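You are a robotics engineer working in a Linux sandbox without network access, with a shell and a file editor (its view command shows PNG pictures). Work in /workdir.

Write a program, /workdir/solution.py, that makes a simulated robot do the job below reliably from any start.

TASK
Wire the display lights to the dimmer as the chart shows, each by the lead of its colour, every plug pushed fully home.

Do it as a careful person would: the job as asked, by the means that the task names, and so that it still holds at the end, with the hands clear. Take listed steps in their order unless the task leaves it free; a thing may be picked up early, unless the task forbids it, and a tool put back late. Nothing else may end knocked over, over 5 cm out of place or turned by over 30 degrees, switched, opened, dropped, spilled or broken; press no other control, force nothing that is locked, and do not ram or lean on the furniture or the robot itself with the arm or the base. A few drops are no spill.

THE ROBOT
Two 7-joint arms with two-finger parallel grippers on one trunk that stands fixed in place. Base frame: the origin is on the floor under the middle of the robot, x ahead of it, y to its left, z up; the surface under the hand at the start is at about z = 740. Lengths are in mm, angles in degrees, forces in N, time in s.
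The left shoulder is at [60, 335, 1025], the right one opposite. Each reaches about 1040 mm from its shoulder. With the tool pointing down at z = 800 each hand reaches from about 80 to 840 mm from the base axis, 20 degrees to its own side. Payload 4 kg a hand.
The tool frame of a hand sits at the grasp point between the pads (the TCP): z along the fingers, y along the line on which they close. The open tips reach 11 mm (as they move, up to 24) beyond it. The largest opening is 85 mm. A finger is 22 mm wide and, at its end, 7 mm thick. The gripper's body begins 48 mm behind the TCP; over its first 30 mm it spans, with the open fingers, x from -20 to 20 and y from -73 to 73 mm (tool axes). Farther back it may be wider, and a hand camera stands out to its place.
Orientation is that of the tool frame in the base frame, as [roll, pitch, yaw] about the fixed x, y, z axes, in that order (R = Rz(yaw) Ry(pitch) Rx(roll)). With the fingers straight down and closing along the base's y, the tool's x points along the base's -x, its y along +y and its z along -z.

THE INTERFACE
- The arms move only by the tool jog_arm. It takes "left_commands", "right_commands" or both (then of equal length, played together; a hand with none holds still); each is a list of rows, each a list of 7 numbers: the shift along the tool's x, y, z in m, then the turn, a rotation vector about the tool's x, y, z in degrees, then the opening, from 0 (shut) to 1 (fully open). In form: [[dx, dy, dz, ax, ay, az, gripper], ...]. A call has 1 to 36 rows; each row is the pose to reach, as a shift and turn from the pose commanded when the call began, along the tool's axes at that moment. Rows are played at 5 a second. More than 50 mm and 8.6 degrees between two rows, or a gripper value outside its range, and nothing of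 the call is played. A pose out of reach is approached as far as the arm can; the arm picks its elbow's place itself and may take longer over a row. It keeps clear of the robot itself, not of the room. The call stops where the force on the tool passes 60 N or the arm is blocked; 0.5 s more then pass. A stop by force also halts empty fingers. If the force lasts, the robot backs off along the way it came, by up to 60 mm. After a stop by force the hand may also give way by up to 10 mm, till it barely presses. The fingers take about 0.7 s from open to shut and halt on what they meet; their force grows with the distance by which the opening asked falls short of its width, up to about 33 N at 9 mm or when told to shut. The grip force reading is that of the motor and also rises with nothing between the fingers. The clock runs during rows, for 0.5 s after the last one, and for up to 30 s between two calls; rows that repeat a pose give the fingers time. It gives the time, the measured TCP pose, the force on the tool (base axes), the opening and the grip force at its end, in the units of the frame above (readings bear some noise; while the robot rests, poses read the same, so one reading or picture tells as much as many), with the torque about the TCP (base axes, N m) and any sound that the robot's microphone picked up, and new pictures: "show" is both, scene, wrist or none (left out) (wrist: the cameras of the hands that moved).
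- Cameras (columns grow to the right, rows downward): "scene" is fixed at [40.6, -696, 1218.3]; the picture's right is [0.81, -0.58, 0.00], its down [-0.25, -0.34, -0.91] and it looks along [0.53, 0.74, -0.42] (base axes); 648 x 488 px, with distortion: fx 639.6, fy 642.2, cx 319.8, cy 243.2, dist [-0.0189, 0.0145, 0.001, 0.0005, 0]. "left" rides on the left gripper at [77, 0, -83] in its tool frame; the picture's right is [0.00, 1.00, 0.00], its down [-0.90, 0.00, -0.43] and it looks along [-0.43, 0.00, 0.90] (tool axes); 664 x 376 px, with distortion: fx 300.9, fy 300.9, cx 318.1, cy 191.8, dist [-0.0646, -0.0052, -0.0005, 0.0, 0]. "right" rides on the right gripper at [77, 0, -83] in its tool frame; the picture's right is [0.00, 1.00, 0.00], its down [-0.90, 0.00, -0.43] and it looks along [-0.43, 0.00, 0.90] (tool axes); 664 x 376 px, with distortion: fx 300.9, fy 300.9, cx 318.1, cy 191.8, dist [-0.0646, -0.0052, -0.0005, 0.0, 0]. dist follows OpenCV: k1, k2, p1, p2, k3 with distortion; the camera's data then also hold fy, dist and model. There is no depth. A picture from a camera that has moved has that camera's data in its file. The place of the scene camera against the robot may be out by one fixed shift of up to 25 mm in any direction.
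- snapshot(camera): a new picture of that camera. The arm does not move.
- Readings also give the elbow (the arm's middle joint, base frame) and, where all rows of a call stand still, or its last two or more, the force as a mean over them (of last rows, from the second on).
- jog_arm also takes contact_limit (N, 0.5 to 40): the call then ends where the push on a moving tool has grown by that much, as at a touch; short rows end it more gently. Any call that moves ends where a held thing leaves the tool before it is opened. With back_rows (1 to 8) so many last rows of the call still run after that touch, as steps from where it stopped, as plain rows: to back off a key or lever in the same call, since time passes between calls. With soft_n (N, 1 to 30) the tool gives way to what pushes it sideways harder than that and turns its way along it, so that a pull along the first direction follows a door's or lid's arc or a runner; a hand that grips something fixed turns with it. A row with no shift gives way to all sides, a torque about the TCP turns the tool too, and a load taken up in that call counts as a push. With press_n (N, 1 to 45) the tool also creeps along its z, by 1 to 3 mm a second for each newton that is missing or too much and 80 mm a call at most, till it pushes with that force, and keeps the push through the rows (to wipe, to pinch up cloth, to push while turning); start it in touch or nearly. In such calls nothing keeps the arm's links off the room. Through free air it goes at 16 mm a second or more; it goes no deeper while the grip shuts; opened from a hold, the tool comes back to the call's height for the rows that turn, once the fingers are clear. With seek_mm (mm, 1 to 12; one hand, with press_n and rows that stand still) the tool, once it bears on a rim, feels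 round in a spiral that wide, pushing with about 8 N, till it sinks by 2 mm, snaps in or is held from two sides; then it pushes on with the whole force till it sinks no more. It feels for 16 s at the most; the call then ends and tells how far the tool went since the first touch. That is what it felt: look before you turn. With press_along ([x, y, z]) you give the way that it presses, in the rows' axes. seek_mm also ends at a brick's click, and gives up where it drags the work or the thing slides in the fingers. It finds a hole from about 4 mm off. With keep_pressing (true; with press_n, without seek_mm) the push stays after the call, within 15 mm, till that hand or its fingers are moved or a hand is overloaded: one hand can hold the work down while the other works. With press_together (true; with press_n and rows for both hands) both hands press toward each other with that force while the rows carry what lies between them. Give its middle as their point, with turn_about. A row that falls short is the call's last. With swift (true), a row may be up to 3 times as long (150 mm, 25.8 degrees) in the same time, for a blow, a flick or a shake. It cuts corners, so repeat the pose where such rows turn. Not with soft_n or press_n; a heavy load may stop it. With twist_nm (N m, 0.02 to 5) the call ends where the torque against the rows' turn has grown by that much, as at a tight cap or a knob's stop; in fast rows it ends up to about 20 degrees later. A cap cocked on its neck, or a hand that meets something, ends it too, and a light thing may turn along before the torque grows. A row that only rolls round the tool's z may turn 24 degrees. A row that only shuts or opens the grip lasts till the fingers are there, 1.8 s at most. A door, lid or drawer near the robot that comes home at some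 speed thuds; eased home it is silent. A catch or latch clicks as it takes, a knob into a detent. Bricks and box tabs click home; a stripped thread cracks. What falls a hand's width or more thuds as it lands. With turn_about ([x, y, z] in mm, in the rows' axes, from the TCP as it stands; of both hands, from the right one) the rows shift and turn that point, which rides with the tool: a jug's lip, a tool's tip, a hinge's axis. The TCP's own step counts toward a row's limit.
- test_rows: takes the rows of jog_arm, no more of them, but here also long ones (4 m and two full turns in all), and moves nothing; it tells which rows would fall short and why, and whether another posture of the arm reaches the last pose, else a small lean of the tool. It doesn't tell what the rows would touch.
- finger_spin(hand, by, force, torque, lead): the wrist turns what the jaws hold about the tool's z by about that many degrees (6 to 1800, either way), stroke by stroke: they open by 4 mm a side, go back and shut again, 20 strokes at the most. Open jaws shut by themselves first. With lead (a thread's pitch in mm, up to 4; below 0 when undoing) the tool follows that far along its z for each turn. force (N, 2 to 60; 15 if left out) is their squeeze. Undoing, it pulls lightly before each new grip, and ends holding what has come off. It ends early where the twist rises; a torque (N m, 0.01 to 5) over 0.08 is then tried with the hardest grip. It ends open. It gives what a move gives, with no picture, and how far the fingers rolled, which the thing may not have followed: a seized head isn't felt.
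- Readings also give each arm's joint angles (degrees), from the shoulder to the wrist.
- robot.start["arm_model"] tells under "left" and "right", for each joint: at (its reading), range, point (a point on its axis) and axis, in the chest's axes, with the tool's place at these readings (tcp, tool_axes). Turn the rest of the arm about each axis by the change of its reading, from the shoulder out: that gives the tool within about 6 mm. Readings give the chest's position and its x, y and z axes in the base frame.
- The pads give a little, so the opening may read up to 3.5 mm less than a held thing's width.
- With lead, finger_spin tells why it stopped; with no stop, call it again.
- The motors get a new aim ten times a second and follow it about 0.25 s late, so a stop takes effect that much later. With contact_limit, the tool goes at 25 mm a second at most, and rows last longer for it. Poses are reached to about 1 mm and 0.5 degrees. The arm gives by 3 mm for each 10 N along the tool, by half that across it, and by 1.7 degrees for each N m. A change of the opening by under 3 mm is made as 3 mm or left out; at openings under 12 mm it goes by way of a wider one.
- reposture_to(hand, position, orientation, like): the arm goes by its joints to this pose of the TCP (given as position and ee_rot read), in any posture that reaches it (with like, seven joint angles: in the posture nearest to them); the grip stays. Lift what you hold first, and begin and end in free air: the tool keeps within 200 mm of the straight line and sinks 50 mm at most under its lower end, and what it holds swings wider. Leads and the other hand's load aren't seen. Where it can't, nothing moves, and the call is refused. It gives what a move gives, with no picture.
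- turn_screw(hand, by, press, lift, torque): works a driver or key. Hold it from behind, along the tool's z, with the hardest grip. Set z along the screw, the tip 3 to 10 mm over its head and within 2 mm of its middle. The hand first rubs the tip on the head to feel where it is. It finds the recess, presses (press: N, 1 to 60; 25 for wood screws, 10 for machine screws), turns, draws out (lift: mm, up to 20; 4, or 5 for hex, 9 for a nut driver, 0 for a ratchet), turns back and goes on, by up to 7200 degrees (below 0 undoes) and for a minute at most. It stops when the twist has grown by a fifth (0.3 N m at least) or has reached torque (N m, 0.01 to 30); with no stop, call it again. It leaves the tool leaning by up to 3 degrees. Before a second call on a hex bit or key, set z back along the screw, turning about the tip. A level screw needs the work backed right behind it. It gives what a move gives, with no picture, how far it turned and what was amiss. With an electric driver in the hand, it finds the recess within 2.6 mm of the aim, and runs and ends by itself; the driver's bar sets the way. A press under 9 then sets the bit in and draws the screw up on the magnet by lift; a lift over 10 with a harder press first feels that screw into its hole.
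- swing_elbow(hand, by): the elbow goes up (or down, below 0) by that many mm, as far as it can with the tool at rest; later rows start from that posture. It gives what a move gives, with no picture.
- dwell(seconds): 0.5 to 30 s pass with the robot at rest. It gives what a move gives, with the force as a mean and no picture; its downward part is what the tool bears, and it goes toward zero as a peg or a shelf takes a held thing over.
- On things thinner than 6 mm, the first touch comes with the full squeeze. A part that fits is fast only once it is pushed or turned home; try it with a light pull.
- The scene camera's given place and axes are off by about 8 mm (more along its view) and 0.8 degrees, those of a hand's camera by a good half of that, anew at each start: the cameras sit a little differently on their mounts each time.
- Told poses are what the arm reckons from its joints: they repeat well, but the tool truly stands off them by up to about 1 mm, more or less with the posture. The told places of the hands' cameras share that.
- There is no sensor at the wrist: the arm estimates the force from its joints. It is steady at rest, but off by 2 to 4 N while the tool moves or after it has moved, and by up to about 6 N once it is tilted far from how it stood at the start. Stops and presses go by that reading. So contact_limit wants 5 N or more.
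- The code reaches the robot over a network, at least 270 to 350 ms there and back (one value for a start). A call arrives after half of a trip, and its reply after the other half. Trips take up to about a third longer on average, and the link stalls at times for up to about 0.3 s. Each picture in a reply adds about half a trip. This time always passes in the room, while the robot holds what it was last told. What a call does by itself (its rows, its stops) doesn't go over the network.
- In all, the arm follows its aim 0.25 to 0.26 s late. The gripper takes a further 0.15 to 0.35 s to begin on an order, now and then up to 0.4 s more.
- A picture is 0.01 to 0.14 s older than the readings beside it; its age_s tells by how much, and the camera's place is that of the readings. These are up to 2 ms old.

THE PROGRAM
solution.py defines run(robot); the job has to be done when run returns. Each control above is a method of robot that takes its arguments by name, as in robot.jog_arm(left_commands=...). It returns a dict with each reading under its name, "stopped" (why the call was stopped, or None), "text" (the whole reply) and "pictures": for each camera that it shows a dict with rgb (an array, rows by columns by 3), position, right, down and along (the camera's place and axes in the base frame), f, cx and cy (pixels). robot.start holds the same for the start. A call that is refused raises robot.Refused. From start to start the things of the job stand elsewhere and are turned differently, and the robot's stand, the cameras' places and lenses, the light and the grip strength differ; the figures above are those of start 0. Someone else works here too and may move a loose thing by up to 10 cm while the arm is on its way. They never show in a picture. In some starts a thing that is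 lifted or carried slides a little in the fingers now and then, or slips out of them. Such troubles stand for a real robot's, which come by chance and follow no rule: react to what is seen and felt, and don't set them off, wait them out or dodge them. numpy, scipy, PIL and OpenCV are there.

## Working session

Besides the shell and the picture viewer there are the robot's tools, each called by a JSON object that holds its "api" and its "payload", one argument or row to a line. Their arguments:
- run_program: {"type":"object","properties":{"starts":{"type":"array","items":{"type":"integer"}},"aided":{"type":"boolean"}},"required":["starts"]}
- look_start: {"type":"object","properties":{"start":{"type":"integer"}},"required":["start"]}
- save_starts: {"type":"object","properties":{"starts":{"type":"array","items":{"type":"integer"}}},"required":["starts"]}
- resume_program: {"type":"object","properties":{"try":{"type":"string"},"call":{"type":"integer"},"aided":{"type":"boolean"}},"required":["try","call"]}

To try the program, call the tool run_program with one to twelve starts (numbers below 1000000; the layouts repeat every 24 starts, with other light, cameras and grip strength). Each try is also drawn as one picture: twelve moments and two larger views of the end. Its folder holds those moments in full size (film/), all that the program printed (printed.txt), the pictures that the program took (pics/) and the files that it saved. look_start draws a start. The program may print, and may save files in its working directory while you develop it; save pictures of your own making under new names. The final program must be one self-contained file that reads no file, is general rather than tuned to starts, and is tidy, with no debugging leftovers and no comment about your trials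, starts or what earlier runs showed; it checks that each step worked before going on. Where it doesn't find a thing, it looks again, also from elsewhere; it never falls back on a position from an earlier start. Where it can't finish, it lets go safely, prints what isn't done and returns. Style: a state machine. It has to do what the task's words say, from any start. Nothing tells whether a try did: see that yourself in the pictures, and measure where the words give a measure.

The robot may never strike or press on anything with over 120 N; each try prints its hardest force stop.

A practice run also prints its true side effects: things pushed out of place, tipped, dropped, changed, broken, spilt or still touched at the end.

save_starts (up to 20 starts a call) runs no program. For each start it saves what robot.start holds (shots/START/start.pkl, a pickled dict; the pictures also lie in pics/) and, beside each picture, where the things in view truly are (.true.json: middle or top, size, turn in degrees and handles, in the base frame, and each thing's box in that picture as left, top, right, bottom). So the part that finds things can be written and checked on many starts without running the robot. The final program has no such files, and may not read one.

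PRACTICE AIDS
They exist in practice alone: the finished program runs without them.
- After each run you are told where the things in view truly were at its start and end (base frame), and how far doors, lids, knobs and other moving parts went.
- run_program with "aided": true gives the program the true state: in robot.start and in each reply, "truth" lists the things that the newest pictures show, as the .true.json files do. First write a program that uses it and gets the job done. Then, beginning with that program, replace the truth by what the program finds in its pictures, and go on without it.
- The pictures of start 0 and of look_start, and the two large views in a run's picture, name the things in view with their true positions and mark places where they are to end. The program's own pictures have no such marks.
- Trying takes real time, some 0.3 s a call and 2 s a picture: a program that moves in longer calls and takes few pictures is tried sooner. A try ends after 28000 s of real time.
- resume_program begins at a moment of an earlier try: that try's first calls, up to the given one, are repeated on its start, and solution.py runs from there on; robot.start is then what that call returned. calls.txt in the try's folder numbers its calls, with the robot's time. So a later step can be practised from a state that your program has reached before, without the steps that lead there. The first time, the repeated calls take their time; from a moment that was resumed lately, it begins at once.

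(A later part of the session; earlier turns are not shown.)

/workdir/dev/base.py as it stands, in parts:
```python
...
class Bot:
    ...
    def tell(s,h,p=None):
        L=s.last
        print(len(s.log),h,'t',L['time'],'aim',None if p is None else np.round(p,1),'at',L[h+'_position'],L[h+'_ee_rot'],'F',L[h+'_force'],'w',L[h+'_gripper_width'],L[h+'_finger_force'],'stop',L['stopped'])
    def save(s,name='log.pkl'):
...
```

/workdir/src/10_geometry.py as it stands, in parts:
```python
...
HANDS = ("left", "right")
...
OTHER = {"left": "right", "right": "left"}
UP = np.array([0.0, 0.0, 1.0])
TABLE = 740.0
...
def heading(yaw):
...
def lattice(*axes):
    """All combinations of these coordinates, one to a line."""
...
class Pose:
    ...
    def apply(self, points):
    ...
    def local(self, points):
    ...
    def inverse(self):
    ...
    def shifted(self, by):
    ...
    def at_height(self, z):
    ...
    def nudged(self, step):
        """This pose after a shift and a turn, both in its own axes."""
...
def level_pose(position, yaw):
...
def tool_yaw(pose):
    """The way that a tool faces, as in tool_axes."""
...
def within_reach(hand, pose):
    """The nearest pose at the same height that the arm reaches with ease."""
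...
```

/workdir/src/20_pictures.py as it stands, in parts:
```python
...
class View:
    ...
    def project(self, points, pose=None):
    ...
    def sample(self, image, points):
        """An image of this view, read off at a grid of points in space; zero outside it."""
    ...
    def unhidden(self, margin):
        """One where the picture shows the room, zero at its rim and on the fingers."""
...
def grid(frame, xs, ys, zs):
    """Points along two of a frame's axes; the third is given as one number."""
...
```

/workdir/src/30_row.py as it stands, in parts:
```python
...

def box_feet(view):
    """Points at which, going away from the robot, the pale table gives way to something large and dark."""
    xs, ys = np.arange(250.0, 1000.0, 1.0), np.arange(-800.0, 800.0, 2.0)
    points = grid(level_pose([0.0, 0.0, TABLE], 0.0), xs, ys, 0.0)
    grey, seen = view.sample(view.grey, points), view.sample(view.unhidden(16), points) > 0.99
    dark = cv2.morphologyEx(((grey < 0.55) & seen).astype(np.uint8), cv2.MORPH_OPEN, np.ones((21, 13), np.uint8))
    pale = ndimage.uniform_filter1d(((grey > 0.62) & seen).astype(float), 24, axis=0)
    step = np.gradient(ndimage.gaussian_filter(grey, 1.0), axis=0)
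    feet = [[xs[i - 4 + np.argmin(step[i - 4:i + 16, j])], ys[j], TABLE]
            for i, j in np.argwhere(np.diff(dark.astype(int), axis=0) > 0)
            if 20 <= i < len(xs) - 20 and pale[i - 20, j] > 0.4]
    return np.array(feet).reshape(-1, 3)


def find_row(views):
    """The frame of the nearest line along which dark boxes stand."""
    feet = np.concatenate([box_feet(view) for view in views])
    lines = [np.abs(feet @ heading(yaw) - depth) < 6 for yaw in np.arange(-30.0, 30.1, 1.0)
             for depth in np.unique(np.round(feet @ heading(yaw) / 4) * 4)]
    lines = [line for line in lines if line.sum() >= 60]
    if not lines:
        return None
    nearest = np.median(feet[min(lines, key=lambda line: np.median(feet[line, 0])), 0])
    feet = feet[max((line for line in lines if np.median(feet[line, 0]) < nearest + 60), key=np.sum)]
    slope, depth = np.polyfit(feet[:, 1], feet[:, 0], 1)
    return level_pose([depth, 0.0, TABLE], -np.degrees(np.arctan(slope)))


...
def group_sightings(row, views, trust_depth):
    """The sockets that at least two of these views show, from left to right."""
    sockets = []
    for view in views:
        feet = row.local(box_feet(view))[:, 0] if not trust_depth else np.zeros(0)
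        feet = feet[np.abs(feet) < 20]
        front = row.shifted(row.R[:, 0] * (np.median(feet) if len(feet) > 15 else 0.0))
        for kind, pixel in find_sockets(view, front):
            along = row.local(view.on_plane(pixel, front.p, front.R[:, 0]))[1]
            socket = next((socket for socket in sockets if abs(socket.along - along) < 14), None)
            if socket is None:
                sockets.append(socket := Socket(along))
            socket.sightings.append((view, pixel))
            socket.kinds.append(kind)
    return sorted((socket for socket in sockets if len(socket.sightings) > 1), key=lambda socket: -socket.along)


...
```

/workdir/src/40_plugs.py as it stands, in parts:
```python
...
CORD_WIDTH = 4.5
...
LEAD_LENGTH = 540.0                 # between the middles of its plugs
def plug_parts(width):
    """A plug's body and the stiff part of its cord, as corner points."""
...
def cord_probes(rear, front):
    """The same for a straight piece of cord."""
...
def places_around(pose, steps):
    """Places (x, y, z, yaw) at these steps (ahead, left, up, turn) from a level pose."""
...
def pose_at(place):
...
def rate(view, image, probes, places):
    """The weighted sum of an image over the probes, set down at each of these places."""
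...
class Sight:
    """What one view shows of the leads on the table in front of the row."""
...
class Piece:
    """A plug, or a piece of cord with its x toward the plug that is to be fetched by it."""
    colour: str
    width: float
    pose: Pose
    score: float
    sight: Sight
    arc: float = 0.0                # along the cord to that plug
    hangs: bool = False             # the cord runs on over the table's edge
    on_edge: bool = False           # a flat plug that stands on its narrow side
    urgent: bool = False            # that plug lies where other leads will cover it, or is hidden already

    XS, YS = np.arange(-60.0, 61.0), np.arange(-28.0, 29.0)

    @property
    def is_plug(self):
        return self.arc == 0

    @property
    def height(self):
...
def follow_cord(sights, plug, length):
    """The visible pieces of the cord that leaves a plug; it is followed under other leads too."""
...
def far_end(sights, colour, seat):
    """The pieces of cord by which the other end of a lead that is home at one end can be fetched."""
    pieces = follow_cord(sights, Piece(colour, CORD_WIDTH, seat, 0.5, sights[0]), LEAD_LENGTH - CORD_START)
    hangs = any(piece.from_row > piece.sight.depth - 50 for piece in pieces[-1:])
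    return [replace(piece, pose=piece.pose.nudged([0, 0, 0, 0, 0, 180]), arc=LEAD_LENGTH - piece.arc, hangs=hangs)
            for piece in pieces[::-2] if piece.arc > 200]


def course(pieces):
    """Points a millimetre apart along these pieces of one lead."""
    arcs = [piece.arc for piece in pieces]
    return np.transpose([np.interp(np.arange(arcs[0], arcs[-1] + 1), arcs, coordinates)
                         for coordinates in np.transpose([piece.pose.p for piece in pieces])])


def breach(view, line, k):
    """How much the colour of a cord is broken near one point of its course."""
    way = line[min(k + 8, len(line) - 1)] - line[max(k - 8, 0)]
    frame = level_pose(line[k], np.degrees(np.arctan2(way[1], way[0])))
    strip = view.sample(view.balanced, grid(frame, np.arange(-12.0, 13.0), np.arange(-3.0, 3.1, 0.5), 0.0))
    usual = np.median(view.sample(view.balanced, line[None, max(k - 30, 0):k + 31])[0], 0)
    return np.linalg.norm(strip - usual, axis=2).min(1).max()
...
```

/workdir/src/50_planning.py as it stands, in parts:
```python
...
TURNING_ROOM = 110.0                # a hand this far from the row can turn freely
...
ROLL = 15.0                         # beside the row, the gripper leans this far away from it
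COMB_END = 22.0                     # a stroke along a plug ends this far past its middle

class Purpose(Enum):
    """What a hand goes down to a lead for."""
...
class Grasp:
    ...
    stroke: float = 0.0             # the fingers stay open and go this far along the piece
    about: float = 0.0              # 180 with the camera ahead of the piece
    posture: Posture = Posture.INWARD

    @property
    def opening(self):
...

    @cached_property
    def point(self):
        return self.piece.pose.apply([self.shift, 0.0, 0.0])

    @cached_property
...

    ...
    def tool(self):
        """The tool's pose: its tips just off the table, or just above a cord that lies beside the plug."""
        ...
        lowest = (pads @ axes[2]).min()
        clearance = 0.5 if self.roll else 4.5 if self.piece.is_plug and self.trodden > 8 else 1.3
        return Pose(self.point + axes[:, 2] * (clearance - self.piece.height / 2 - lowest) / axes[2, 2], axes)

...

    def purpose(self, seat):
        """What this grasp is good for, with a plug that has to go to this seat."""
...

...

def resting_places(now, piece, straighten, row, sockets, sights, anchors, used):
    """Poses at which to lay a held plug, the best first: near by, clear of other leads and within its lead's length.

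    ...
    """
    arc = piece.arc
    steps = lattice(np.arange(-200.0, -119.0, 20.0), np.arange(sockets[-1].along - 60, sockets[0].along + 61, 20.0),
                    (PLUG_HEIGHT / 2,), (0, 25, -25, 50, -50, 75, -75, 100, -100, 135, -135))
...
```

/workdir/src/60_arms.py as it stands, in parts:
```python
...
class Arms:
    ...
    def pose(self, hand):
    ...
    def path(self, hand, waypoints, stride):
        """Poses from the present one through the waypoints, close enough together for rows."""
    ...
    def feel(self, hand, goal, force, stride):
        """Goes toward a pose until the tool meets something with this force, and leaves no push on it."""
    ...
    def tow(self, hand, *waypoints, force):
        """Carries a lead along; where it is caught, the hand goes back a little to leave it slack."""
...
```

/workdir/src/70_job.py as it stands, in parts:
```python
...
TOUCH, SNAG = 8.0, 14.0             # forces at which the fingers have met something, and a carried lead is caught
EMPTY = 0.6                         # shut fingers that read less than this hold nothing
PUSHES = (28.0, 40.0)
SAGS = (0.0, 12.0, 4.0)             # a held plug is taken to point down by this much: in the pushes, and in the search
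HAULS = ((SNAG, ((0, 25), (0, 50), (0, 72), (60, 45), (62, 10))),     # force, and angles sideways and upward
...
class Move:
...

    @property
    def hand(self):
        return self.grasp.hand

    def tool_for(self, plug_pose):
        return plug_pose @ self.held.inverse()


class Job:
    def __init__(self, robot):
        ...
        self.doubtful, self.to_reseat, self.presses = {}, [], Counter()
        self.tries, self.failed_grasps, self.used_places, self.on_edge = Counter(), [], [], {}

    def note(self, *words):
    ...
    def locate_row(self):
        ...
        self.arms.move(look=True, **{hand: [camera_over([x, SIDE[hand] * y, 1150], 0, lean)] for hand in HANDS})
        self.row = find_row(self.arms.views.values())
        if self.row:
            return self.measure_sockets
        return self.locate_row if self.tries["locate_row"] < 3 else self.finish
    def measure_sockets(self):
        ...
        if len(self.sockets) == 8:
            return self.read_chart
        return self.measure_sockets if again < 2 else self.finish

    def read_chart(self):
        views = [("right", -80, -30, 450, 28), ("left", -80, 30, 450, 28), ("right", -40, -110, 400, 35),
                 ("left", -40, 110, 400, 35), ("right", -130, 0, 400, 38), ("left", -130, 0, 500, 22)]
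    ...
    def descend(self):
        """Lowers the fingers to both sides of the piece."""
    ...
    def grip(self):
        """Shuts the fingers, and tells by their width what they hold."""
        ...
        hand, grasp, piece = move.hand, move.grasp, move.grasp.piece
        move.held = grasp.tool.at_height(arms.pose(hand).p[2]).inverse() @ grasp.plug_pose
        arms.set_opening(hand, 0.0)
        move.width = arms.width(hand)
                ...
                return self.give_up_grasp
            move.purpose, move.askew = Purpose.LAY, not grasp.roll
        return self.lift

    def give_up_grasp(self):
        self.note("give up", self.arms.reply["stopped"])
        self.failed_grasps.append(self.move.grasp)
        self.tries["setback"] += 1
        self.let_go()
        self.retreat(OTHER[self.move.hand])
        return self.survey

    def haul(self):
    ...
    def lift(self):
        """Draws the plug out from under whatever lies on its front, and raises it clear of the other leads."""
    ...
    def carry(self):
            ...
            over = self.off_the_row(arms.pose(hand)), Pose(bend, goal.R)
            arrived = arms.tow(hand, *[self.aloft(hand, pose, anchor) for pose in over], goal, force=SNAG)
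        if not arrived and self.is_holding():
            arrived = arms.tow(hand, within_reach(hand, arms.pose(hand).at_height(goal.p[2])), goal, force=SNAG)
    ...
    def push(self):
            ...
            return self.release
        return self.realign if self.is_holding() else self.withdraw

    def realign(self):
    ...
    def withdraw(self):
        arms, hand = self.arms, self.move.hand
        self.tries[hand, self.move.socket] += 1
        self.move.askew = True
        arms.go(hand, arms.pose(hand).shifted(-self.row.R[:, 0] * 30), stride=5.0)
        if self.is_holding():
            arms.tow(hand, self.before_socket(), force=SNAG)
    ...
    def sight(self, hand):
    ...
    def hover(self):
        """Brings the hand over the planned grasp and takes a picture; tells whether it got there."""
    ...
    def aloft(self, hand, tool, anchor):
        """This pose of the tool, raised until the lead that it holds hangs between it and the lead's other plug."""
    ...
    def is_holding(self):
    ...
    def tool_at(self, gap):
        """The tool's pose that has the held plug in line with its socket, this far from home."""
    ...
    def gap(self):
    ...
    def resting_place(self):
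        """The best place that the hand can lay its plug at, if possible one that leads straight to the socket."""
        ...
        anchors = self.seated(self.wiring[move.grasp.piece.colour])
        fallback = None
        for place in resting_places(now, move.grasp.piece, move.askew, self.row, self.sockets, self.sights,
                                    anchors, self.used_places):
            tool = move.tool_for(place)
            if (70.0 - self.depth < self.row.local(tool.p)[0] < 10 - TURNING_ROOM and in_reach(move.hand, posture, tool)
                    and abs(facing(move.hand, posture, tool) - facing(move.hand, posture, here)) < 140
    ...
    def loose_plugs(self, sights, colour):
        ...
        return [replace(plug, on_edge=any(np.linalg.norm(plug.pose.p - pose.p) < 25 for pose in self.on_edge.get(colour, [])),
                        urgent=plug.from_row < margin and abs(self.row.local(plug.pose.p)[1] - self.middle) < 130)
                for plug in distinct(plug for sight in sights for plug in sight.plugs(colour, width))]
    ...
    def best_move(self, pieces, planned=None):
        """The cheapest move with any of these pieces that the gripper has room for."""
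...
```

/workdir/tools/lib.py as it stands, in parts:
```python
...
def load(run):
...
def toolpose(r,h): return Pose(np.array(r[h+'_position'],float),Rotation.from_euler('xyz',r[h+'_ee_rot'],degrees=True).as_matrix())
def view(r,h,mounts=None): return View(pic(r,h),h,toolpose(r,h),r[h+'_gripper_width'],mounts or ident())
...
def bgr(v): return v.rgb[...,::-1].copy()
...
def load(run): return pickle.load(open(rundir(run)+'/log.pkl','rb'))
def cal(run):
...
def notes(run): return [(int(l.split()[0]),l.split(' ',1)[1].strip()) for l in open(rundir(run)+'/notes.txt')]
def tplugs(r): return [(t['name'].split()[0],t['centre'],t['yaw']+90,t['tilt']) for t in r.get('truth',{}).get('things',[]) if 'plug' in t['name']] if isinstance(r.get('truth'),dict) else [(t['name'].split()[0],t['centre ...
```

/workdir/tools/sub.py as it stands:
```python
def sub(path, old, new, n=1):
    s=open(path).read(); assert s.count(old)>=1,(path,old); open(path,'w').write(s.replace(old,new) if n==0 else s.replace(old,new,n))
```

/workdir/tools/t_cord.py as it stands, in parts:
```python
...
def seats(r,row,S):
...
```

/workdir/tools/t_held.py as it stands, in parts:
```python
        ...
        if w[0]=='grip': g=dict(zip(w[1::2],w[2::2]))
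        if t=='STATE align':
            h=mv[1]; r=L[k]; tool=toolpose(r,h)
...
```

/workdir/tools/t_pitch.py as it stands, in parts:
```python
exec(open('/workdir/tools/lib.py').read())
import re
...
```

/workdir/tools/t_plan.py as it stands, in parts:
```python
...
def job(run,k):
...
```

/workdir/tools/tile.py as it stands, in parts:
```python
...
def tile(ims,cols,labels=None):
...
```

View /workdir/view/a.png

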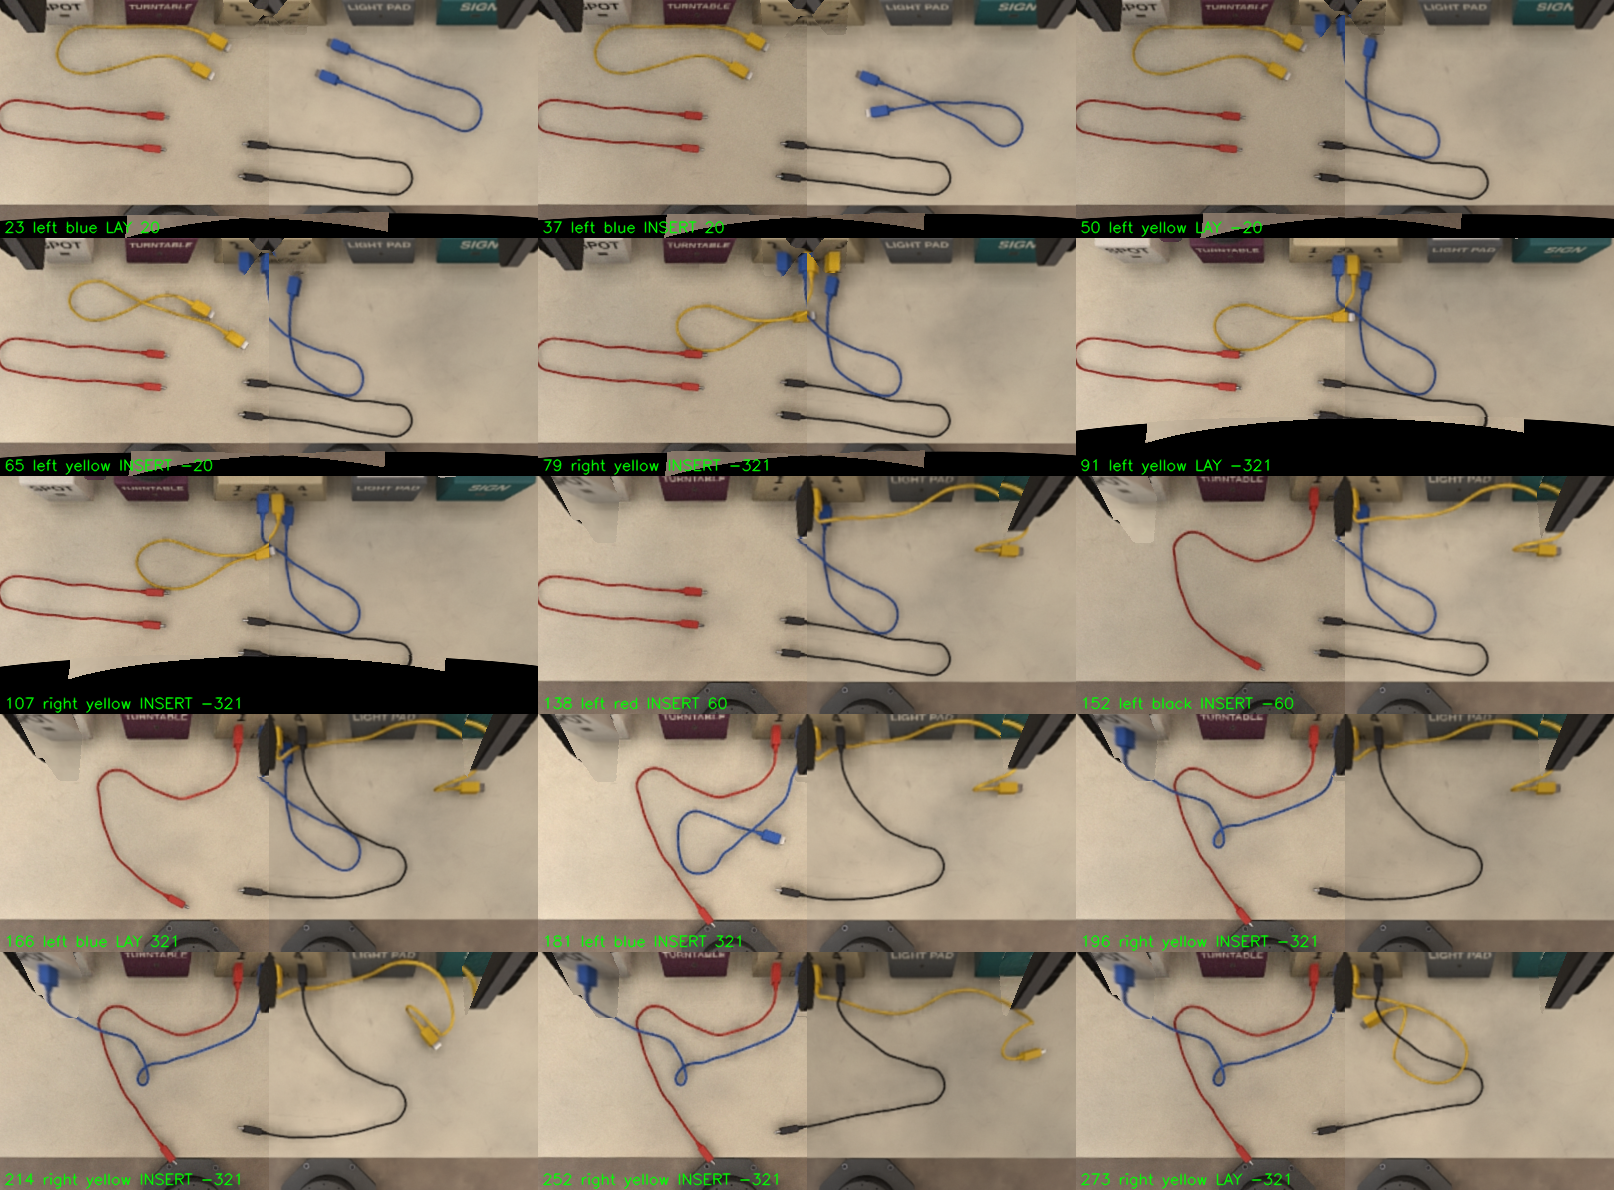

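```bash
cd /workdir && cat > tools/t_piv.py <<'EOF'
exec(open('/workdir/tools/lib.py').read())
import re
for d in sorted(sum([glob.glob('/workdir/runs/%s_*'%a) for a in sys.argv[1:]],[])):
    run=os.path.basename(d); L=load(run); N=notes(run); out=[]; F=[]; n=0
    for i,(k,t) in enumerate(N):
        w=t.split()
        if w[0]=='move': col=w[2]; h=w[1]
        if w[0]=='gripped': kg=k; F.append(L[k][h+'_finger_force'])
        if w[0]=='taken': h=OTHER[h]; kg=k
        if t=='STATE align':
            n+=1; seq=[]
            for kk in range(kg-1,k+3):
                r=L[kk]; tool=toolpose(r,h); c=[x for x in tplugs(r) if x[0]==col]
                if not c: seq.append(None); continue
                b=min(c,key=lambda x:np.linalg.norm(np.array(x[1])-tool.p))
                lean=np.degrees(np.arcsin(np.clip(heading(tool_yaw(tool))@tool.R[:,2],-1,1)))
                seq.append((int(b[3]-90),tool.local(np.array(b[1])).round(0).astype(int).tolist()))
            res=[tt for _,tt in N[i:i+4] if tt.startswith('pushed')]
            ok=[s for s in seq if s]
            if ok and max(abs(s[0]) for s in ok)>5:
                out.append('  %d %s %s'%(k,col[:3],' '.join('%d%s'%(s[0],str(s[1]).replace(' ','')) for s in ok))+(' ok' if any('snap' in x for x in res) else ' FAIL'))
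    print(run,n,'force',np.round(np.median(F),1) if F else None); 
    if out: print('\n'.join(o[:200] for o in out[:4]))
EOF
python tools/t_piv.py 021
```

```text
021_start48 8 force 44.8
021_start50 7 force 31.9
  174 yel -10[-4,0,18] -10[-5,-1,18] -10[-5,0,18] -10[-5,-1,18] -10[-5,0,17] -11[-6,0,18] -11[-6,0,17] FAIL
021_start51 8 force 41.9
  137 yel -8[-4,0,17] -8[-5,0,18] -4[-5,0,18] -4[-5,0,18] -4[-5,0,18] -4[-5,-1,18] -4[-5,0,18] ok
021_start52 8 force 40.9
021_start54 9 force 46.7
021_start57 10 force 44.8
  44 yel 0[-5,1,22] 0[-4,0,22] 0[-5,0,22] 12[-6,0,24] 12[-5,1,23] 12[-6,0,24] FAIL
  150 yel 16[-2,-1,19] 17[-1,0,18] 17[-1,0,18] 16[-2,1,18] 16[-1,0,19] 16[-1,1,19] 17[-2,1,19] FAIL
021_start63 8 force 49.8
021_start66 8 force 40.8
  128 red 0[-5,0,24] 0[-6,0,24] 0[-6,0,24] 5[-6,0,24] 6[-6,0,24] 7[-6,0,25] 6[-7,0,24] ok
021_start67 14 force 46.8
  45 blu 0[-4,1,19] 0[-4,0,19] 9[-4,0,21] 9[-4,0,22] 9[-4,0,22] 9[-4,0,22] FAIL
  74 blu 0[-6,-1,23] 0[-7,0,23] 15[-8,0,24] 16[-8,0,24] 15[-8,0,24] 15[-8,0,24] FAIL
  102 blu 18[-2,0,15] 18[-2,0,15] 18[-2,0,15] 18[-2,0,16] 18[-1,0,15] 18[-1,0,15] FAIL
  131 blu 18[-3,0,15] 18[-2,0,15] 18[-2,0,15] 19[-2,0,16] 21[-2,1,15] 21[-2,1,16] FAIL
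021_start68 8 force 34.8
021_start69 0 force None
021_start70 11 force 33.7
```

```bash
cd /workdir && cat > /tmp/e2.py <<'EOF'
exec(open('/workdir/tools/sub.py').read())
R='/workdir/src/30_row.py'
sub(R,'''def box_feet(view):
    """Points at which, going away from the robot, the pale table gives way to something large and dark."""
    xs, ys = np.arange(250.0, 1000.0, 1.0), np.arange(-800.0, 800.0, 2.0)
''','''def box_feet(view, stretch):
    """Points at which, going away from the robot, such a stretch of pale table gives way to something large and dark."""
    xs, ys = np.arange(250.0, 1000.0, 1.0), np.arange(-560.0, 560.0, 2.0)
''')
sub(R,'''    pale = ndimage.uniform_filter1d(((grey > 0.62) & seen).astype(float), 24, axis=0)
''','''    pale = (grey > 0.62) & seen
''')
sub(R,'''            if 20 <= i < len(xs) - 20 and pale[i - 20, j] > 0.4]''','''            if stretch + 8 <= i < len(xs) - 20 and pale[i - 8 - stretch:i - 8, j].mean() > 0.45]''')
sub(R,'''def find_row(views):
    """The frame of the nearest line along which dark boxes stand."""
    feet = np.concatenate([box_feet(view) for view in views])
''','''def find_row(views, wrong):
    """The frame of the nearest line along which dark boxes stand, other than those that have proved wrong."""
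    feet = np.concatenate([box_feet(view, 140) for view in views])
    for frame in wrong:
        feet = feet[np.abs(frame.local(feet)[:, 0]) > 20]
''')
sub(R,'''row.local(box_feet(view))''','''row.local(box_feet(view, 24))''')
EOF
python /tmp/e2.py; cat > tools/t_row.py <<'EOF'
exec(open('/workdir/tools/lib.py').read())
from multiprocessing import Pool
def one(d):
    run=os.path.basename(d)
    try: L=load(run); N=notes(run)
    except Exception: return None
    k=[k for k,t in N if t=='STATE measure_sockets']
    if not k: return None
    vs=[view(L[k[0]],h) for h in HANDS]
    feet=np.concatenate([box_feet(v,140) for v in vs]); row=find_row(vs,[])
    tx=float([t for _,t in N if t.startswith('row')][0].split('[')[1].split()[0]) if run!='021_start69' else 710
    d=feet[:,0]-tx
    return run,row and (round(row.p[0]-tx),round(row.yaw,1)),int((np.abs(d)<15).sum()),int((d<-25).sum()),int((d>25).sum())
if __name__=='__main__':
    R=[r for r in Pool(8).map(one,sorted(sum([glob.glob('/workdir/runs/%s_*'%a) for a in sys.argv[1:]],[]))) if r]
    print(len(R),'min support',sorted((r[2],r[0]) for r in R)[:6]); print('most nearer',sorted((-r[3],r[0]) for r in R)[:6]); print('err',sorted(((abs(r[1][0]),r[1][1],r[0]) if r[1] else (999,0,r[0])) for r in R)[-5:])
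EOF
nproc; time python tools/t_row.py 013 016 017 018 019 020 021
```

```text
2
78 min support [(260, '017_start0'), (266, '013_start0'), (266, '013_start7'), (268, '018_start16'), (270, '016_start16'), (270, '018_start0')]
most nearer [(0, '013_start0'), (0, '013_start1'), (0, '013_start10'), (0, '013_start11'), (0, '013_start2'), (0, '013_start21')]
err [(10, 0.0, '017_start16'), (10, -0.0, '018_start16'), (11, -0.4, '019_start30'), (11, 0.7, '016_start13'), (22, -4.9, '019_start29')]
real	0m23.775s
user	0m35.255s
sys	0m10.125s
```

```bash
cd /workdir && cat > /tmp/v1.py <<'EOF'
exec(open('/workdir/tools/lib.py').read())
ims=[]
for run in ('019_start29','016_start13'):
    L=load(run); k=[k for k,t in notes(run) if t=='STATE measure_sockets'][0]; r=L[k]
    row=find_row([view(r,h) for h in HANDS],[]); print(row.p,row.yaw,[t[:60] for _,t in notes(run) if t.startswith('row')])
    for h in HANDS:
        v=view(r,h); im=bgr(v); f=box_feet(v,140)
        for p in v.project(f): cv2.circle(im,tuple(int(x) for x in p),1,(0,0,255),-1)
        for p in v.project(row.apply(lattice((0,),np.arange(-500,500,12.),(0,)))): cv2.circle(im,tuple(int(x) for x in p),1,(0,255,0),-1)
        ims.append(im)
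cv2.imwrite('view/a.png',tile(ims,2))
EOF
python /tmp/v1.py
```

```text
[631.22   0.   740.  ] -4.876311204156249 ["row [ 6.097e+02 -1.000e-01  7.400e+02] 0.05 [('f', 369.6, 2)"]
[670.03   0.   740.  ] 0.6786903248021647 ["row [ 6.59e+02 -1.00e-01  7.40e+02] -0.03 [('f', 371.1, 2), "]
```

View /workdir/view/a.png

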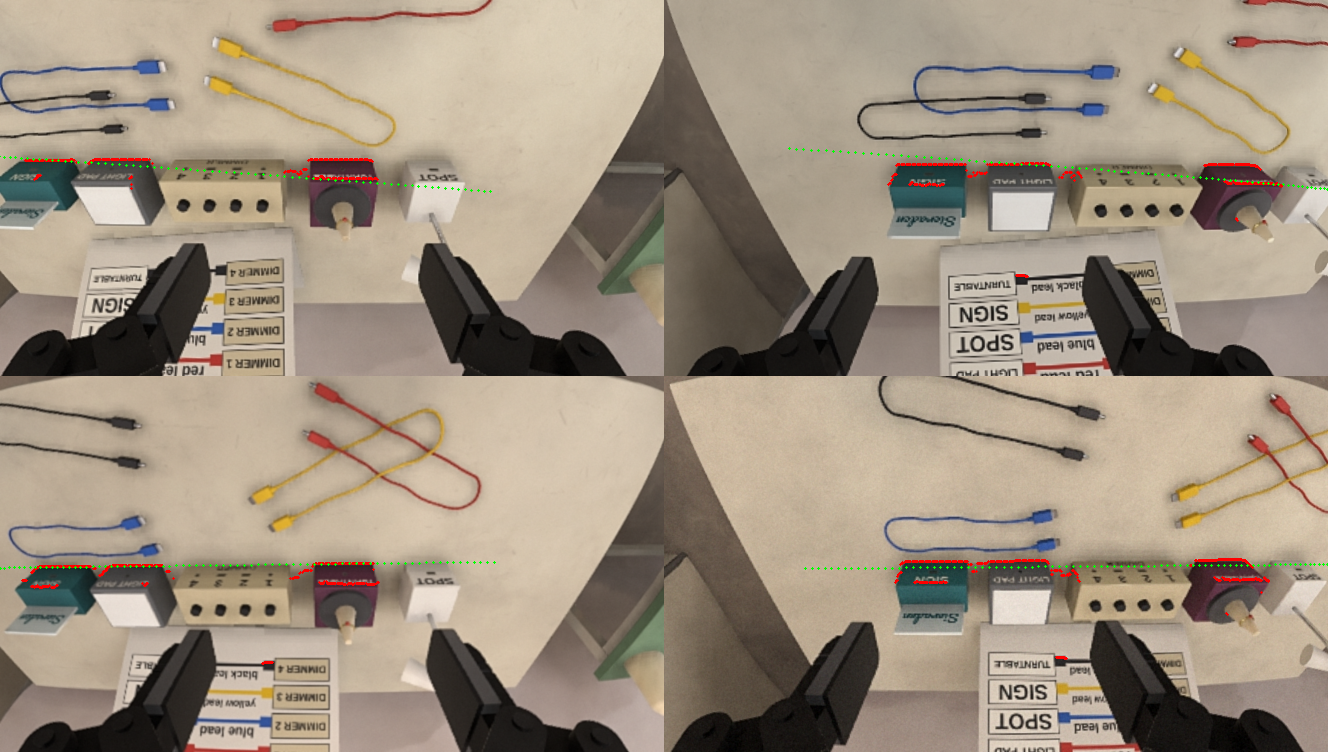

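```bash
cd /workdir && cat > /tmp/e3.py <<'EOF'
exec(open('/workdir/tools/sub.py').read())
R='/workdir/src/30_row.py'
s=open(R).read()
a=s.index('def box_feet'); b=s.index('def find_row')
s=s[:a]+'''def box_feet(view, stretch):
    """Points at which, going away from the robot, such a stretch of pale table first meets something large and dark."""
    xs, ys = np.arange(250.0, 1000.0, 1.0), np.arange(-560.0, 560.0, 2.0)
    points = grid(level_pose([0.0, 0.0, TABLE], 0.0), xs, ys, 0.0)
    grey, seen = view.sample(view.grey, points), view.sample(view.unhidden(16), points) > 0.99
    dark = cv2.morphologyEx(((grey < 0.55) & seen).astype(np.uint8), cv2.MORPH_OPEN, np.ones((21, 13), np.uint8))
    pale = (grey > 0.62) & seen
    step = np.gradient(ndimage.gaussian_filter(grey, 1.0), axis=0)
    feet = {}
    for i, j in np.argwhere(np.diff(dark.astype(int), axis=0) > 0):
        if stretch + 8 <= i < len(xs) - 20 and pale[i - 8 - stretch:i - 8, j].mean() > 0.45:
            feet.setdefault(j, [xs[i - 4 + np.argmin(step[i - 4:i + 16, j])], ys[j], TABLE])
    return np.array([*feet.values()]).reshape(-1, 3)


'''+s[b:]
open(R,'w').write(s)
EOF
python /tmp/e3.py; python tools/t_row.py 013 016 017 018 019 020 021
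```

```text
78 min support [(260, '017_start0'), (266, '013_start0'), (266, '013_start7'), (268, '018_start16'), (270, '016_start16'), (270, '018_start0')]
most nearer [(0, '013_start0'), (0, '013_start1'), (0, '013_start10'), (0, '013_start11'), (0, '013_start2'), (0, '013_start21')]
err [(10, 0.0, '016_start16'), (10, 0.0, '017_start16'), (10, -0.0, '018_start16'), (11, -0.4, '019_start30'), (11, 0.7, '016_start13')]
```

```bash
cd /workdir && cat > /tmp/e4.py <<'EOF'
exec(open('/workdir/tools/sub.py').read())
R='/workdir/src/30_row.py'; J='/workdir/src/70_job.py'; P='/workdir/src/50_planning.py'; G='/workdir/src/40_plugs.py'; A='/workdir/src/60_arms.py'
sub(R,'''def find_row(views, wrong):
    """The frame of the nearest line along which dark boxes stand, other than those that have proved wrong."""
    feet = np.concatenate([box_feet(view, 140) for view in views])
    for frame in wrong:
        feet = feet[np.abs(frame.local(feet)[:, 0]) > 20]
''','''def find_row(views):
    """The frame of the nearest line along which dark boxes stand."""
    feet = np.concatenate([box_feet(view, 140) for view in views])
''')
sub('/workdir/tools/t_row.py','find_row(vs,[])','find_row(vs)')
sub(J,'''        self.row = find_row(self.arms.views.values())
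        if self.row:
''','''        self.arms.mounts.update({hand: level_pose(np.zeros(3), 0.0) for hand in HANDS})
        self.row, self.row_views, self.tries["measure_sockets"] = find_row(self.arms.views.values()), [], 0
        if self.row:
''')
sub(J,'''            return self.read_chart
        return self.measure_sockets if again < 2 else self.finish
''','''            return self.read_chart
        if len(self.sockets) >= 4 and again < 2:
            return self.measure_sockets
        return self.locate_row if self.tries["locate_row"] < 3 else self.finish
''')

# levelling
sub(G,'''    urgent: bool = False ''','''    tilted: bool = False            # a plug of this lead has missed its socket, which leaves it nose up or down
    urgent: bool = False ''')
sub(P,'''    @cached_property
    def point(self):''','''    @property
    def levels(self):
        """Whether the plug is taken high, so that it can be pressed level on the table."""
        return self.piece.is_plug and self.piece.tilted and not (self.lean or self.roll or self.stroke)

    @cached_property
    def point(self):''')
sub(P,'''        clearance = 0.5 if self.roll else 4.5 if self.piece.is_plug and self.trodden > 8 else 1.3
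''','''        clearance = 0.5 if self.roll else 4.5 if self.levels or self.piece.is_plug and self.trodden > 8 else 1.3
''')
sub(P,'''    def purpose(self, seat):''','''    def held_at(self, height):
        """The plug in the tool's axes, if it lies on the table and the tool has come down to this height."""
        return self.tool.at_height(height).inverse() @ self.plug_pose

    def purpose(self, seat):''')
sub(J,'''        move.held = grasp.tool.at_height(arms.pose(hand).p[2]).inverse() @ grasp.plug_pose
''','''        move.held = grasp.held_at(arms.pose(hand).p[2])
''')
sub(J,'''            move.purpose, move.askew = Purpose.LAY, not grasp.roll
        return self.lift
''','''            move.purpose, move.askew = Purpose.LAY, not grasp.roll
        return self.level if grasp.levels else self.lift

    def level(self):
        """Presses the plug onto the table, which turns it level between the pads."""
        arms, move = self.arms, self.move
        arms.feel(move.hand, arms.pose(move.hand).shifted(-UP * 20), LEVELLING, stride=1.0)
        self.note("levelled", round(arms.pose(move.hand).p[2] - move.grasp.tool.p[2], 1), arms.reply["stopped"], arms.reply[move.hand + "_force"])
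        move.held = move.grasp.held_at(arms.pose(move.hand).p[2])
        return self.lift
''')
sub(J,'''PUSHES = (28.0, 40.0)
''','''LEVELLING, PUSHES = 28.0, (28.0, 40.0)
''')
sub(J,'''        return self.realign if self.is_holding() else self.withdraw
''','''        in_line = np.abs(self.row.R.T @ (arms.pose(hand).p - self.tool_at(0.0).p))[1:].max() < 5.0
        return self.realign if self.is_holding() and in_line and self.gap() > -2.5 else self.withdraw
''')
sub(J,'''        self.tries[hand, self.move.socket] += 1
        self.move.askew = True
''','''        self.tries[hand, self.move.socket] += 1
        self.move.askew = self.move.grasp.piece.tilted
        self.tilted.add(self.move.grasp.piece.colour)
''')
sub(J,'''self.on_edge = Counter(), [], [], {}
''','''self.on_edge, self.tilted = Counter(), [], [], {}, set()
''')
sub(J,'''                        urgent=plug.from_row < margin''','''                        tilted=colour in self.tilted, urgent=plug.from_row < margin''')

# hanging end
sub(G,'''    hangs = any(piece.from_row > piece.sight.depth - 50 for piece in pieces[-1:])
    return [replace(piece, pose=piece.pose.nudged([0, 0, 0, 0, 0, 180]), arc=LEAD_LENGTH - piece.arc, hangs=hangs)
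            for piece in pieces[::-2] if piece.arc > 200]
''','''    hangs = any(piece.from_row > piece.sight.depth - 50 for piece in pieces[-1:])
    outward = [replace(piece, pose=piece.pose.nudged([0, 0, 0, 0, 0, 180]), arc=LEAD_LENGTH - piece.arc, hangs=hangs)
               for piece in pieces[::-2] if piece.arc > 200]
    lost = not outward or not hangs and outward[0].arc > 180
    return lost and hanging_end(sights, colour) or outward


def hanging_end(sights, colour):
    """The pieces of a cord that runs over the table's edge, followed from that edge inward."""
    steps = lattice((14.0 - sights[0].depth,), np.arange(-560.0, 560.0), (CORD_WIDTH / 2,), np.arange(-64.0, 65.0, 8.0))
    places = places_around(sights[0].row, steps)
    scores = np.max([rate(sight.view, sight.shares[colour], cord_probes(-8, 14), places) for sight in sights], 0)
    if scores.max() < 0.6:
        return []
    beyond = pose_at(places[np.argmax(scores)]).nudged([-24, 0, 0, 0, 0, 180])
    pieces = follow_cord(sights, Piece(colour, CORD_WIDTH, beyond, 0.5, sights[0], hangs=True), 130.0)
    return [replace(piece, arc=piece.arc + 100.0) for piece in pieces[::2]]
''')

# near resting places
sub(P,'''    steps = lattice(np.arange(-200.0, -119.0, 20.0), np.arange''','''    steps = lattice([-back for back in RESTS if back >= nearest], np.arange''')
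sub(P,'''def resting_places(now, piece, straighten, row,''','''def resting_places(now, piece, straighten, nearest, row,''')
sub(P,'''COMB_END = 22.0 ''','''RESTS = (64.0, 80.0, 120.0, 140.0, 160.0, 180.0, 200.0)     # distances from the row at which plugs are laid down
COMB_END = 22.0 ''')
sub(J,'''        fallback = None
        for place in resting_places(now, move.grasp.piece, move.askew, self.row,''','''        fallback, nearest = None, 50.0 if move.grasp.roll else TURNING_ROOM - 10
        for place in resting_places(now, move.grasp.piece, move.askew, nearest, self.row,''')
sub(J,'''< 10 - TURNING_ROOM and in_reach''','''< -nearest and in_reach''')

# wide carry
sub(J,'''            arrived = arms.tow(hand, *[self.aloft(hand, pose, anchor) for pose in over], goal, force=SNAG)
''','''            wide = within_reach(hand, goal.shifted(-self.row.R[:, 0] * 120.0))
            arrived = arms.tow(hand, *[self.aloft(hand, pose, anchor) for pose in over], wide, goal, force=SNAG)
''')
EOF
python /tmp/e4.py && tools/mk.sh && cat tools/t_plan.py | head -40 && cat tools/t_lay.py | head -40
```

```text
# plans on logged surveys and walks the states with a stub robot: t_plan.py RUN:idx,idx (survey numbers)
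from lib import *
from t_cord import seats, draw, COL
import time
C=['blue','black','red','blue','yellow','black','red','yellow']
class Refused(Exception): pass
class Stub:
    Refused=Refused
    def __init__(s,r): s.start=dict(r); s.r=dict(r); s.r['pictures']={}; s.rows=0; s.grip=12
    def reposture_to(s,hand,position,orientation,like):
        s.r[hand+'_joint angles']=like; s.r['stopped']=None; return dict(s.r)
    def jog_arm(s,**kw):
        for h in HANDS:
            rows=kw.get(h+'_commands')
            if rows:
                s.rows+=len(rows); q=rows[-1]; p=toolpose(s.r,h).nudged(np.r_[np.array(q[:3])*1000,q[3:6]])
                s.r[h+'_position']=p.p.tolist(); s.r[h+'_ee_rot']=Rotation.from_matrix(p.R).as_euler('xyz',degrees=True).tolist(); s.r[h+'_gripper_width']=max(q[6]*85,s.grip)
        s.r['stopped']=None; s.r['heard']='snap'; return dict(s.r)
def job(run,k):
    L=load(run); row,m,S=cal(run)
    j=Job(Stub(L[k])); j.row=row; j.sockets=S; j.arms.mounts.update(m)
    j.wiring={c:tuple(sorted([s for s,cc in zip(S,C) if cc==c],key=lambda s:abs(s.along-j.middle))) for c in set(C)}
    st=seats(L[k],row,S)
    for s in S: s.filled=any(np.linalg.norm(p.p-j.seat(s).p)<3 for _,p in st)
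    j.depth=287; j.sights=[Sight(view(L[k],h,m),row,j.depth,j.seated(S)) for h in HANDS]; j.find_leads(); return j
if __name__=='__main__':
  ims=[]
  for arg in sys.argv[1:]:
    run,ks=arg.split(':'); sv=[k for k,t in notes(run) if t.startswith('plugs')]
    for k in [sv[i] for i in eval(ks+',')]:
        t=time.time(); j=job(run,k); t1=time.time()
        mv=j.best_move(j.pieces); g=mv.grasp; t2=time.time()
        j.move=mv; j.arms.robot.grip=g.piece.width; j.hover(); st=j.descend; seq=[]
        while st.__name__ not in('survey','approach','inspect'): seq.append(st.__name__); st=st()
        print(run,k,'%.1f %.1f'%(t1-t,t2-t1),dict(j.buried),g.hand,g.piece.colour,g.piece.pose.p[:2].round(),round(g.piece.pose.yaw),'arc',g.piece.arc,'sh',g.shift,g.stroke,'lean',g.lean,g.roll,g.about,g.posture.name[0],'!'*int(g.piece.urgent),'pin',g.pinched,g.trodden,mv.purpose.name,round(mv.socket.along-j.middle),'cost %.2f'%j.cost(mv),seq[1:4])
        v=g.piece.sight.view; im=bgr(v)
        for tool,col in zip(g.ends[::-1],((255,255,255),(0,255,0))):
          for part in finger_parts(g.opening)[::4]:
            q=v.project(tool.apply(part[1::2])); cv2.polylines(im,[cv2.convexHull(np.round(q).astype(np.int32))],True,col,1)
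        ims.append(im[:300,80:580])
from t_plan import *
for run,k,withdraw in (('018_start6',107,0),('018_start6',187,0),('018_start6',225,1),('018_start19',23,1),('018_start15',23,1),('018_start1',23,1),('018_start16',73,1),('018_start16',86,1),('018_start16',99,1),('018_start16',112,1)):
    ks=[kk for kk,t in notes(run) if t.startswith('plugs')]; k=min(ks,key=lambda x:abs(x-k))
    j=job(run,k); mv=j.best_move(j.pieces); g=mv.grasp; j.move=mv; j.arms.robot.grip=g.piece.width; j.hover(); j.descend(); j.grip(); j.lift()
    if withdraw: j.carry(); j.align(); j.withdraw()
    mv.askew=True; t=time.time(); p=j.resting_place(); now=j.arms.pose(g.hand)@mv.held
    f=lambda q:(j.row.local(q.p)-[0,j.middle,0])[:2].round().tolist()+[round(q.yaw)]
    print(run[4:],k,g.hand,g.piece.colour,mv.purpose.name,round(mv.socket.along-j.middle),'now',f(now),'->',f(p),'%.1fs'%(time.time()-t))
```

```bash
cd /workdir && cat > /tmp/e5.py <<'EOF'
exec(open('/workdir/tools/sub.py').read())
G='/workdir/src/40_plugs.py'
sub(G,'''    return lost and hanging_end(sights, colour) or outward
''','''    return outward + (hanging_end(sights, colour, seat) if lost else [])
''')
sub(G,'''def hanging_end(sights, colour):''','''def hanging_end(sights, colour, seat):''')
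sub(G,'''    steps = lattice((14.0 - sights[0].depth,), np.arange(-560.0, 560.0), (CORD_WIDTH / 2,), np.arange(-64.0, 65.0, 8.0))
    places = places_around(sights[0].row, steps)
''','''    steps = lattice((30.0 - sights[0].depth,), np.arange(-380.0, 380.0), (0,), np.arange(-64.0, 65.0, 8.0))
    places = places_around(seat.at_height(TABLE + CORD_WIDTH / 2), steps)
''')
EOF
python /tmp/e5.py; cat > tools/t_hang.py <<'EOF'
from t_plan import *
from multiprocessing import Pool
def one(d):
    run=os.path.basename(d); out=[]
    L=load(run); row,m,S=cal(run)
    if len(S)<8: return out
    for k in [k for k,t in notes(run) if t.startswith('plugs')][:17]:
        st=seats(L[k],row,S); cols=[c for c,_ in st]
        sights=[Sight(view(L[k],h,m),row,287,[p for _,p in st]) for h in HANDS]
        for c,seat in st:
            if cols.count(c)==1:
                on=[p for cc,p,_,_ in tplugs(L[k]) if cc==c and 740<p[2]<765]
                pcs=far_end(sights,c,seat); he=[p for p in pcs if p.hangs]
                tr=hanging_end(sights,c,seat)
                if (not on) or (he and tr and any(np.allclose(p.pose.p,tr[0].pose.p) for p in he)):
                    out.append('%s %d %s plug-on-table %s pieces %d hanging %d edge %d'%(run,k,c,bool(on),len(pcs),len(he),len(tr)))
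    return out
if __name__=='__main__':
    for o in Pool(2).map(one,sorted(sum([glob.glob('/workdir/runs/%s*'%a) for a in sys.argv[1:]],[]))):
        if o: print('\n'.join(o))
EOF
time python tools/t_hang.py 021 016 2>&1 | tail -60
```

```text
016_start3 48 red plug-on-table False pieces 6 hanging 6 edge 8
016_start3 66 red plug-on-table False pieces 6 hanging 6 edge 8
016_start3 82 red plug-on-table False pieces 16 hanging 16 edge 8
016_start9 47 blue plug-on-table False pieces 7 hanging 7 edge 8
021_start50 135 red plug-on-table False pieces 0 hanging 0 edge 0
021_start50 149 red plug-on-table False pieces 8 hanging 8 edge 8
021_start50 165 red plug-on-table False pieces 0 hanging 0 edge 0
021_start50 184 red plug-on-table False pieces 0 hanging 0 edge 0
021_start50 204 red plug-on-table False pieces 0 hanging 0 edge 0
021_start50 227 red plug-on-table False pieces 10 hanging 10 edge 8
021_start50 241 red plug-on-table False pieces 0 hanging 0 edge 0
021_start50 255 red plug-on-table False pieces 8 hanging 8 edge 8
021_start50 286 red plug-on-table False pieces 8 hanging 8 edge 8
021_start50 300 red plug-on-table False pieces 0 hanging 0 edge 0
real	1m35.144s
user	3m1.489s
sys	0m3.842s
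```

```bash
cd /workdir && cat > tools/t_lay2.py <<'EOF'
from t_plan import *
ims=[]
for run,k in (('021_start70',23),('021_start70',50),('021_start52',23),('021_start52',50),('021_start54',23),('021_start67',23),('021_start68',43),('021_start51',23),('021_start66',23),('019_start44',23),('019_start46',23),('019_start28',23)):
    ks=[kk for kk,t in notes(run) if t.startswith('plugs')]; k=min(ks,key=lambda x:abs(x-k))
    j=job(run,k); mv=j.best_move(j.pieces); g=mv.grasp; j.move=mv; j.arms.robot.grip=g.piece.width; j.hover(); j.descend(); j.grip(); j.lift()
    p=j.resting_place()
    f=lambda q:(j.row.local(q.p)-[0,j.middle,0])[:2].round().tolist()+[round(q.yaw)]
    print(run[4:],k,g.hand,g.piece.colour,mv.purpose.name,'roll',g.roll,'from',f(g.piece.pose),'->',f(p))
    v=g.piece.sight.view; pts=grid(j.row,np.arange(30,-220,-1.0),j.row.local(g.piece.pose.p)[1]+np.arange(190,-190,-1.0),4.0)
    im=bgr(v)
    for pose,col in ((g.piece.pose,(255,255,255)),(p,(0,255,0))):
        for part in plug_parts(16): cv2.polylines(im,[cv2.convexHull(np.round(v.project(pose.apply(part))).astype(np.int32))],True,col,1)
    ims.append(v.sample(im,pts))
cv2.imwrite('view/a.png',tile(ims,4))
EOF
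python tools/t_lay2.py
```

```text
start70 23 left blue LAY roll -15.0 from [-34.0, -115.0, 74] -> [-140.0, -141.0, 74]
start70 50 left yellow LAY roll 15.0 from [-28.0, 85.0, -121] -> [-120.0, 59.0, -121]
start52 23 left blue LAY roll -15.0 from [-34.0, 6.0, 97] -> [-120.0, -40.0, 97]
start52 50 left yellow LAY roll 15.0 from [-37.0, 88.0, -72] -> [-140.0, 100.0, -72]
start54 23 left yellow LAY roll 15.0 from [-45.0, 40.0, -106] -> [-140.0, 80.0, -106]
start67 23 right blue LAY roll -15.0 from [-40.0, -23.0, 116] -> [-140.0, -40.0, 116]
start68 43 left blue LAY roll -15.0 from [-36.0, -118.0, 84] -> [-120.0, -160.0, 84]
start51 23 left yellow LAY roll 15.0 from [-45.0, 77.0, -103] -> [-140.0, 120.0, -103]
start66 23 right black INSERT roll 0.0 from [-83.0, -58.0, 98] -> [-160.0, -120.0, 98]
start44 23 left yellow INSERT roll 0.0 from [-67.0, 41.0, -90] -> [-160.0, 80.0, -90]
start46 23 left blue LAY roll -15.0 from [-35.0, -112.0, 73] -> [-140.0, -141.0, 73]
start28 23 left blue LAY roll -15.0 from [-34.0, 5.0, 96] -> [-120.0, -40.0, 97]
```

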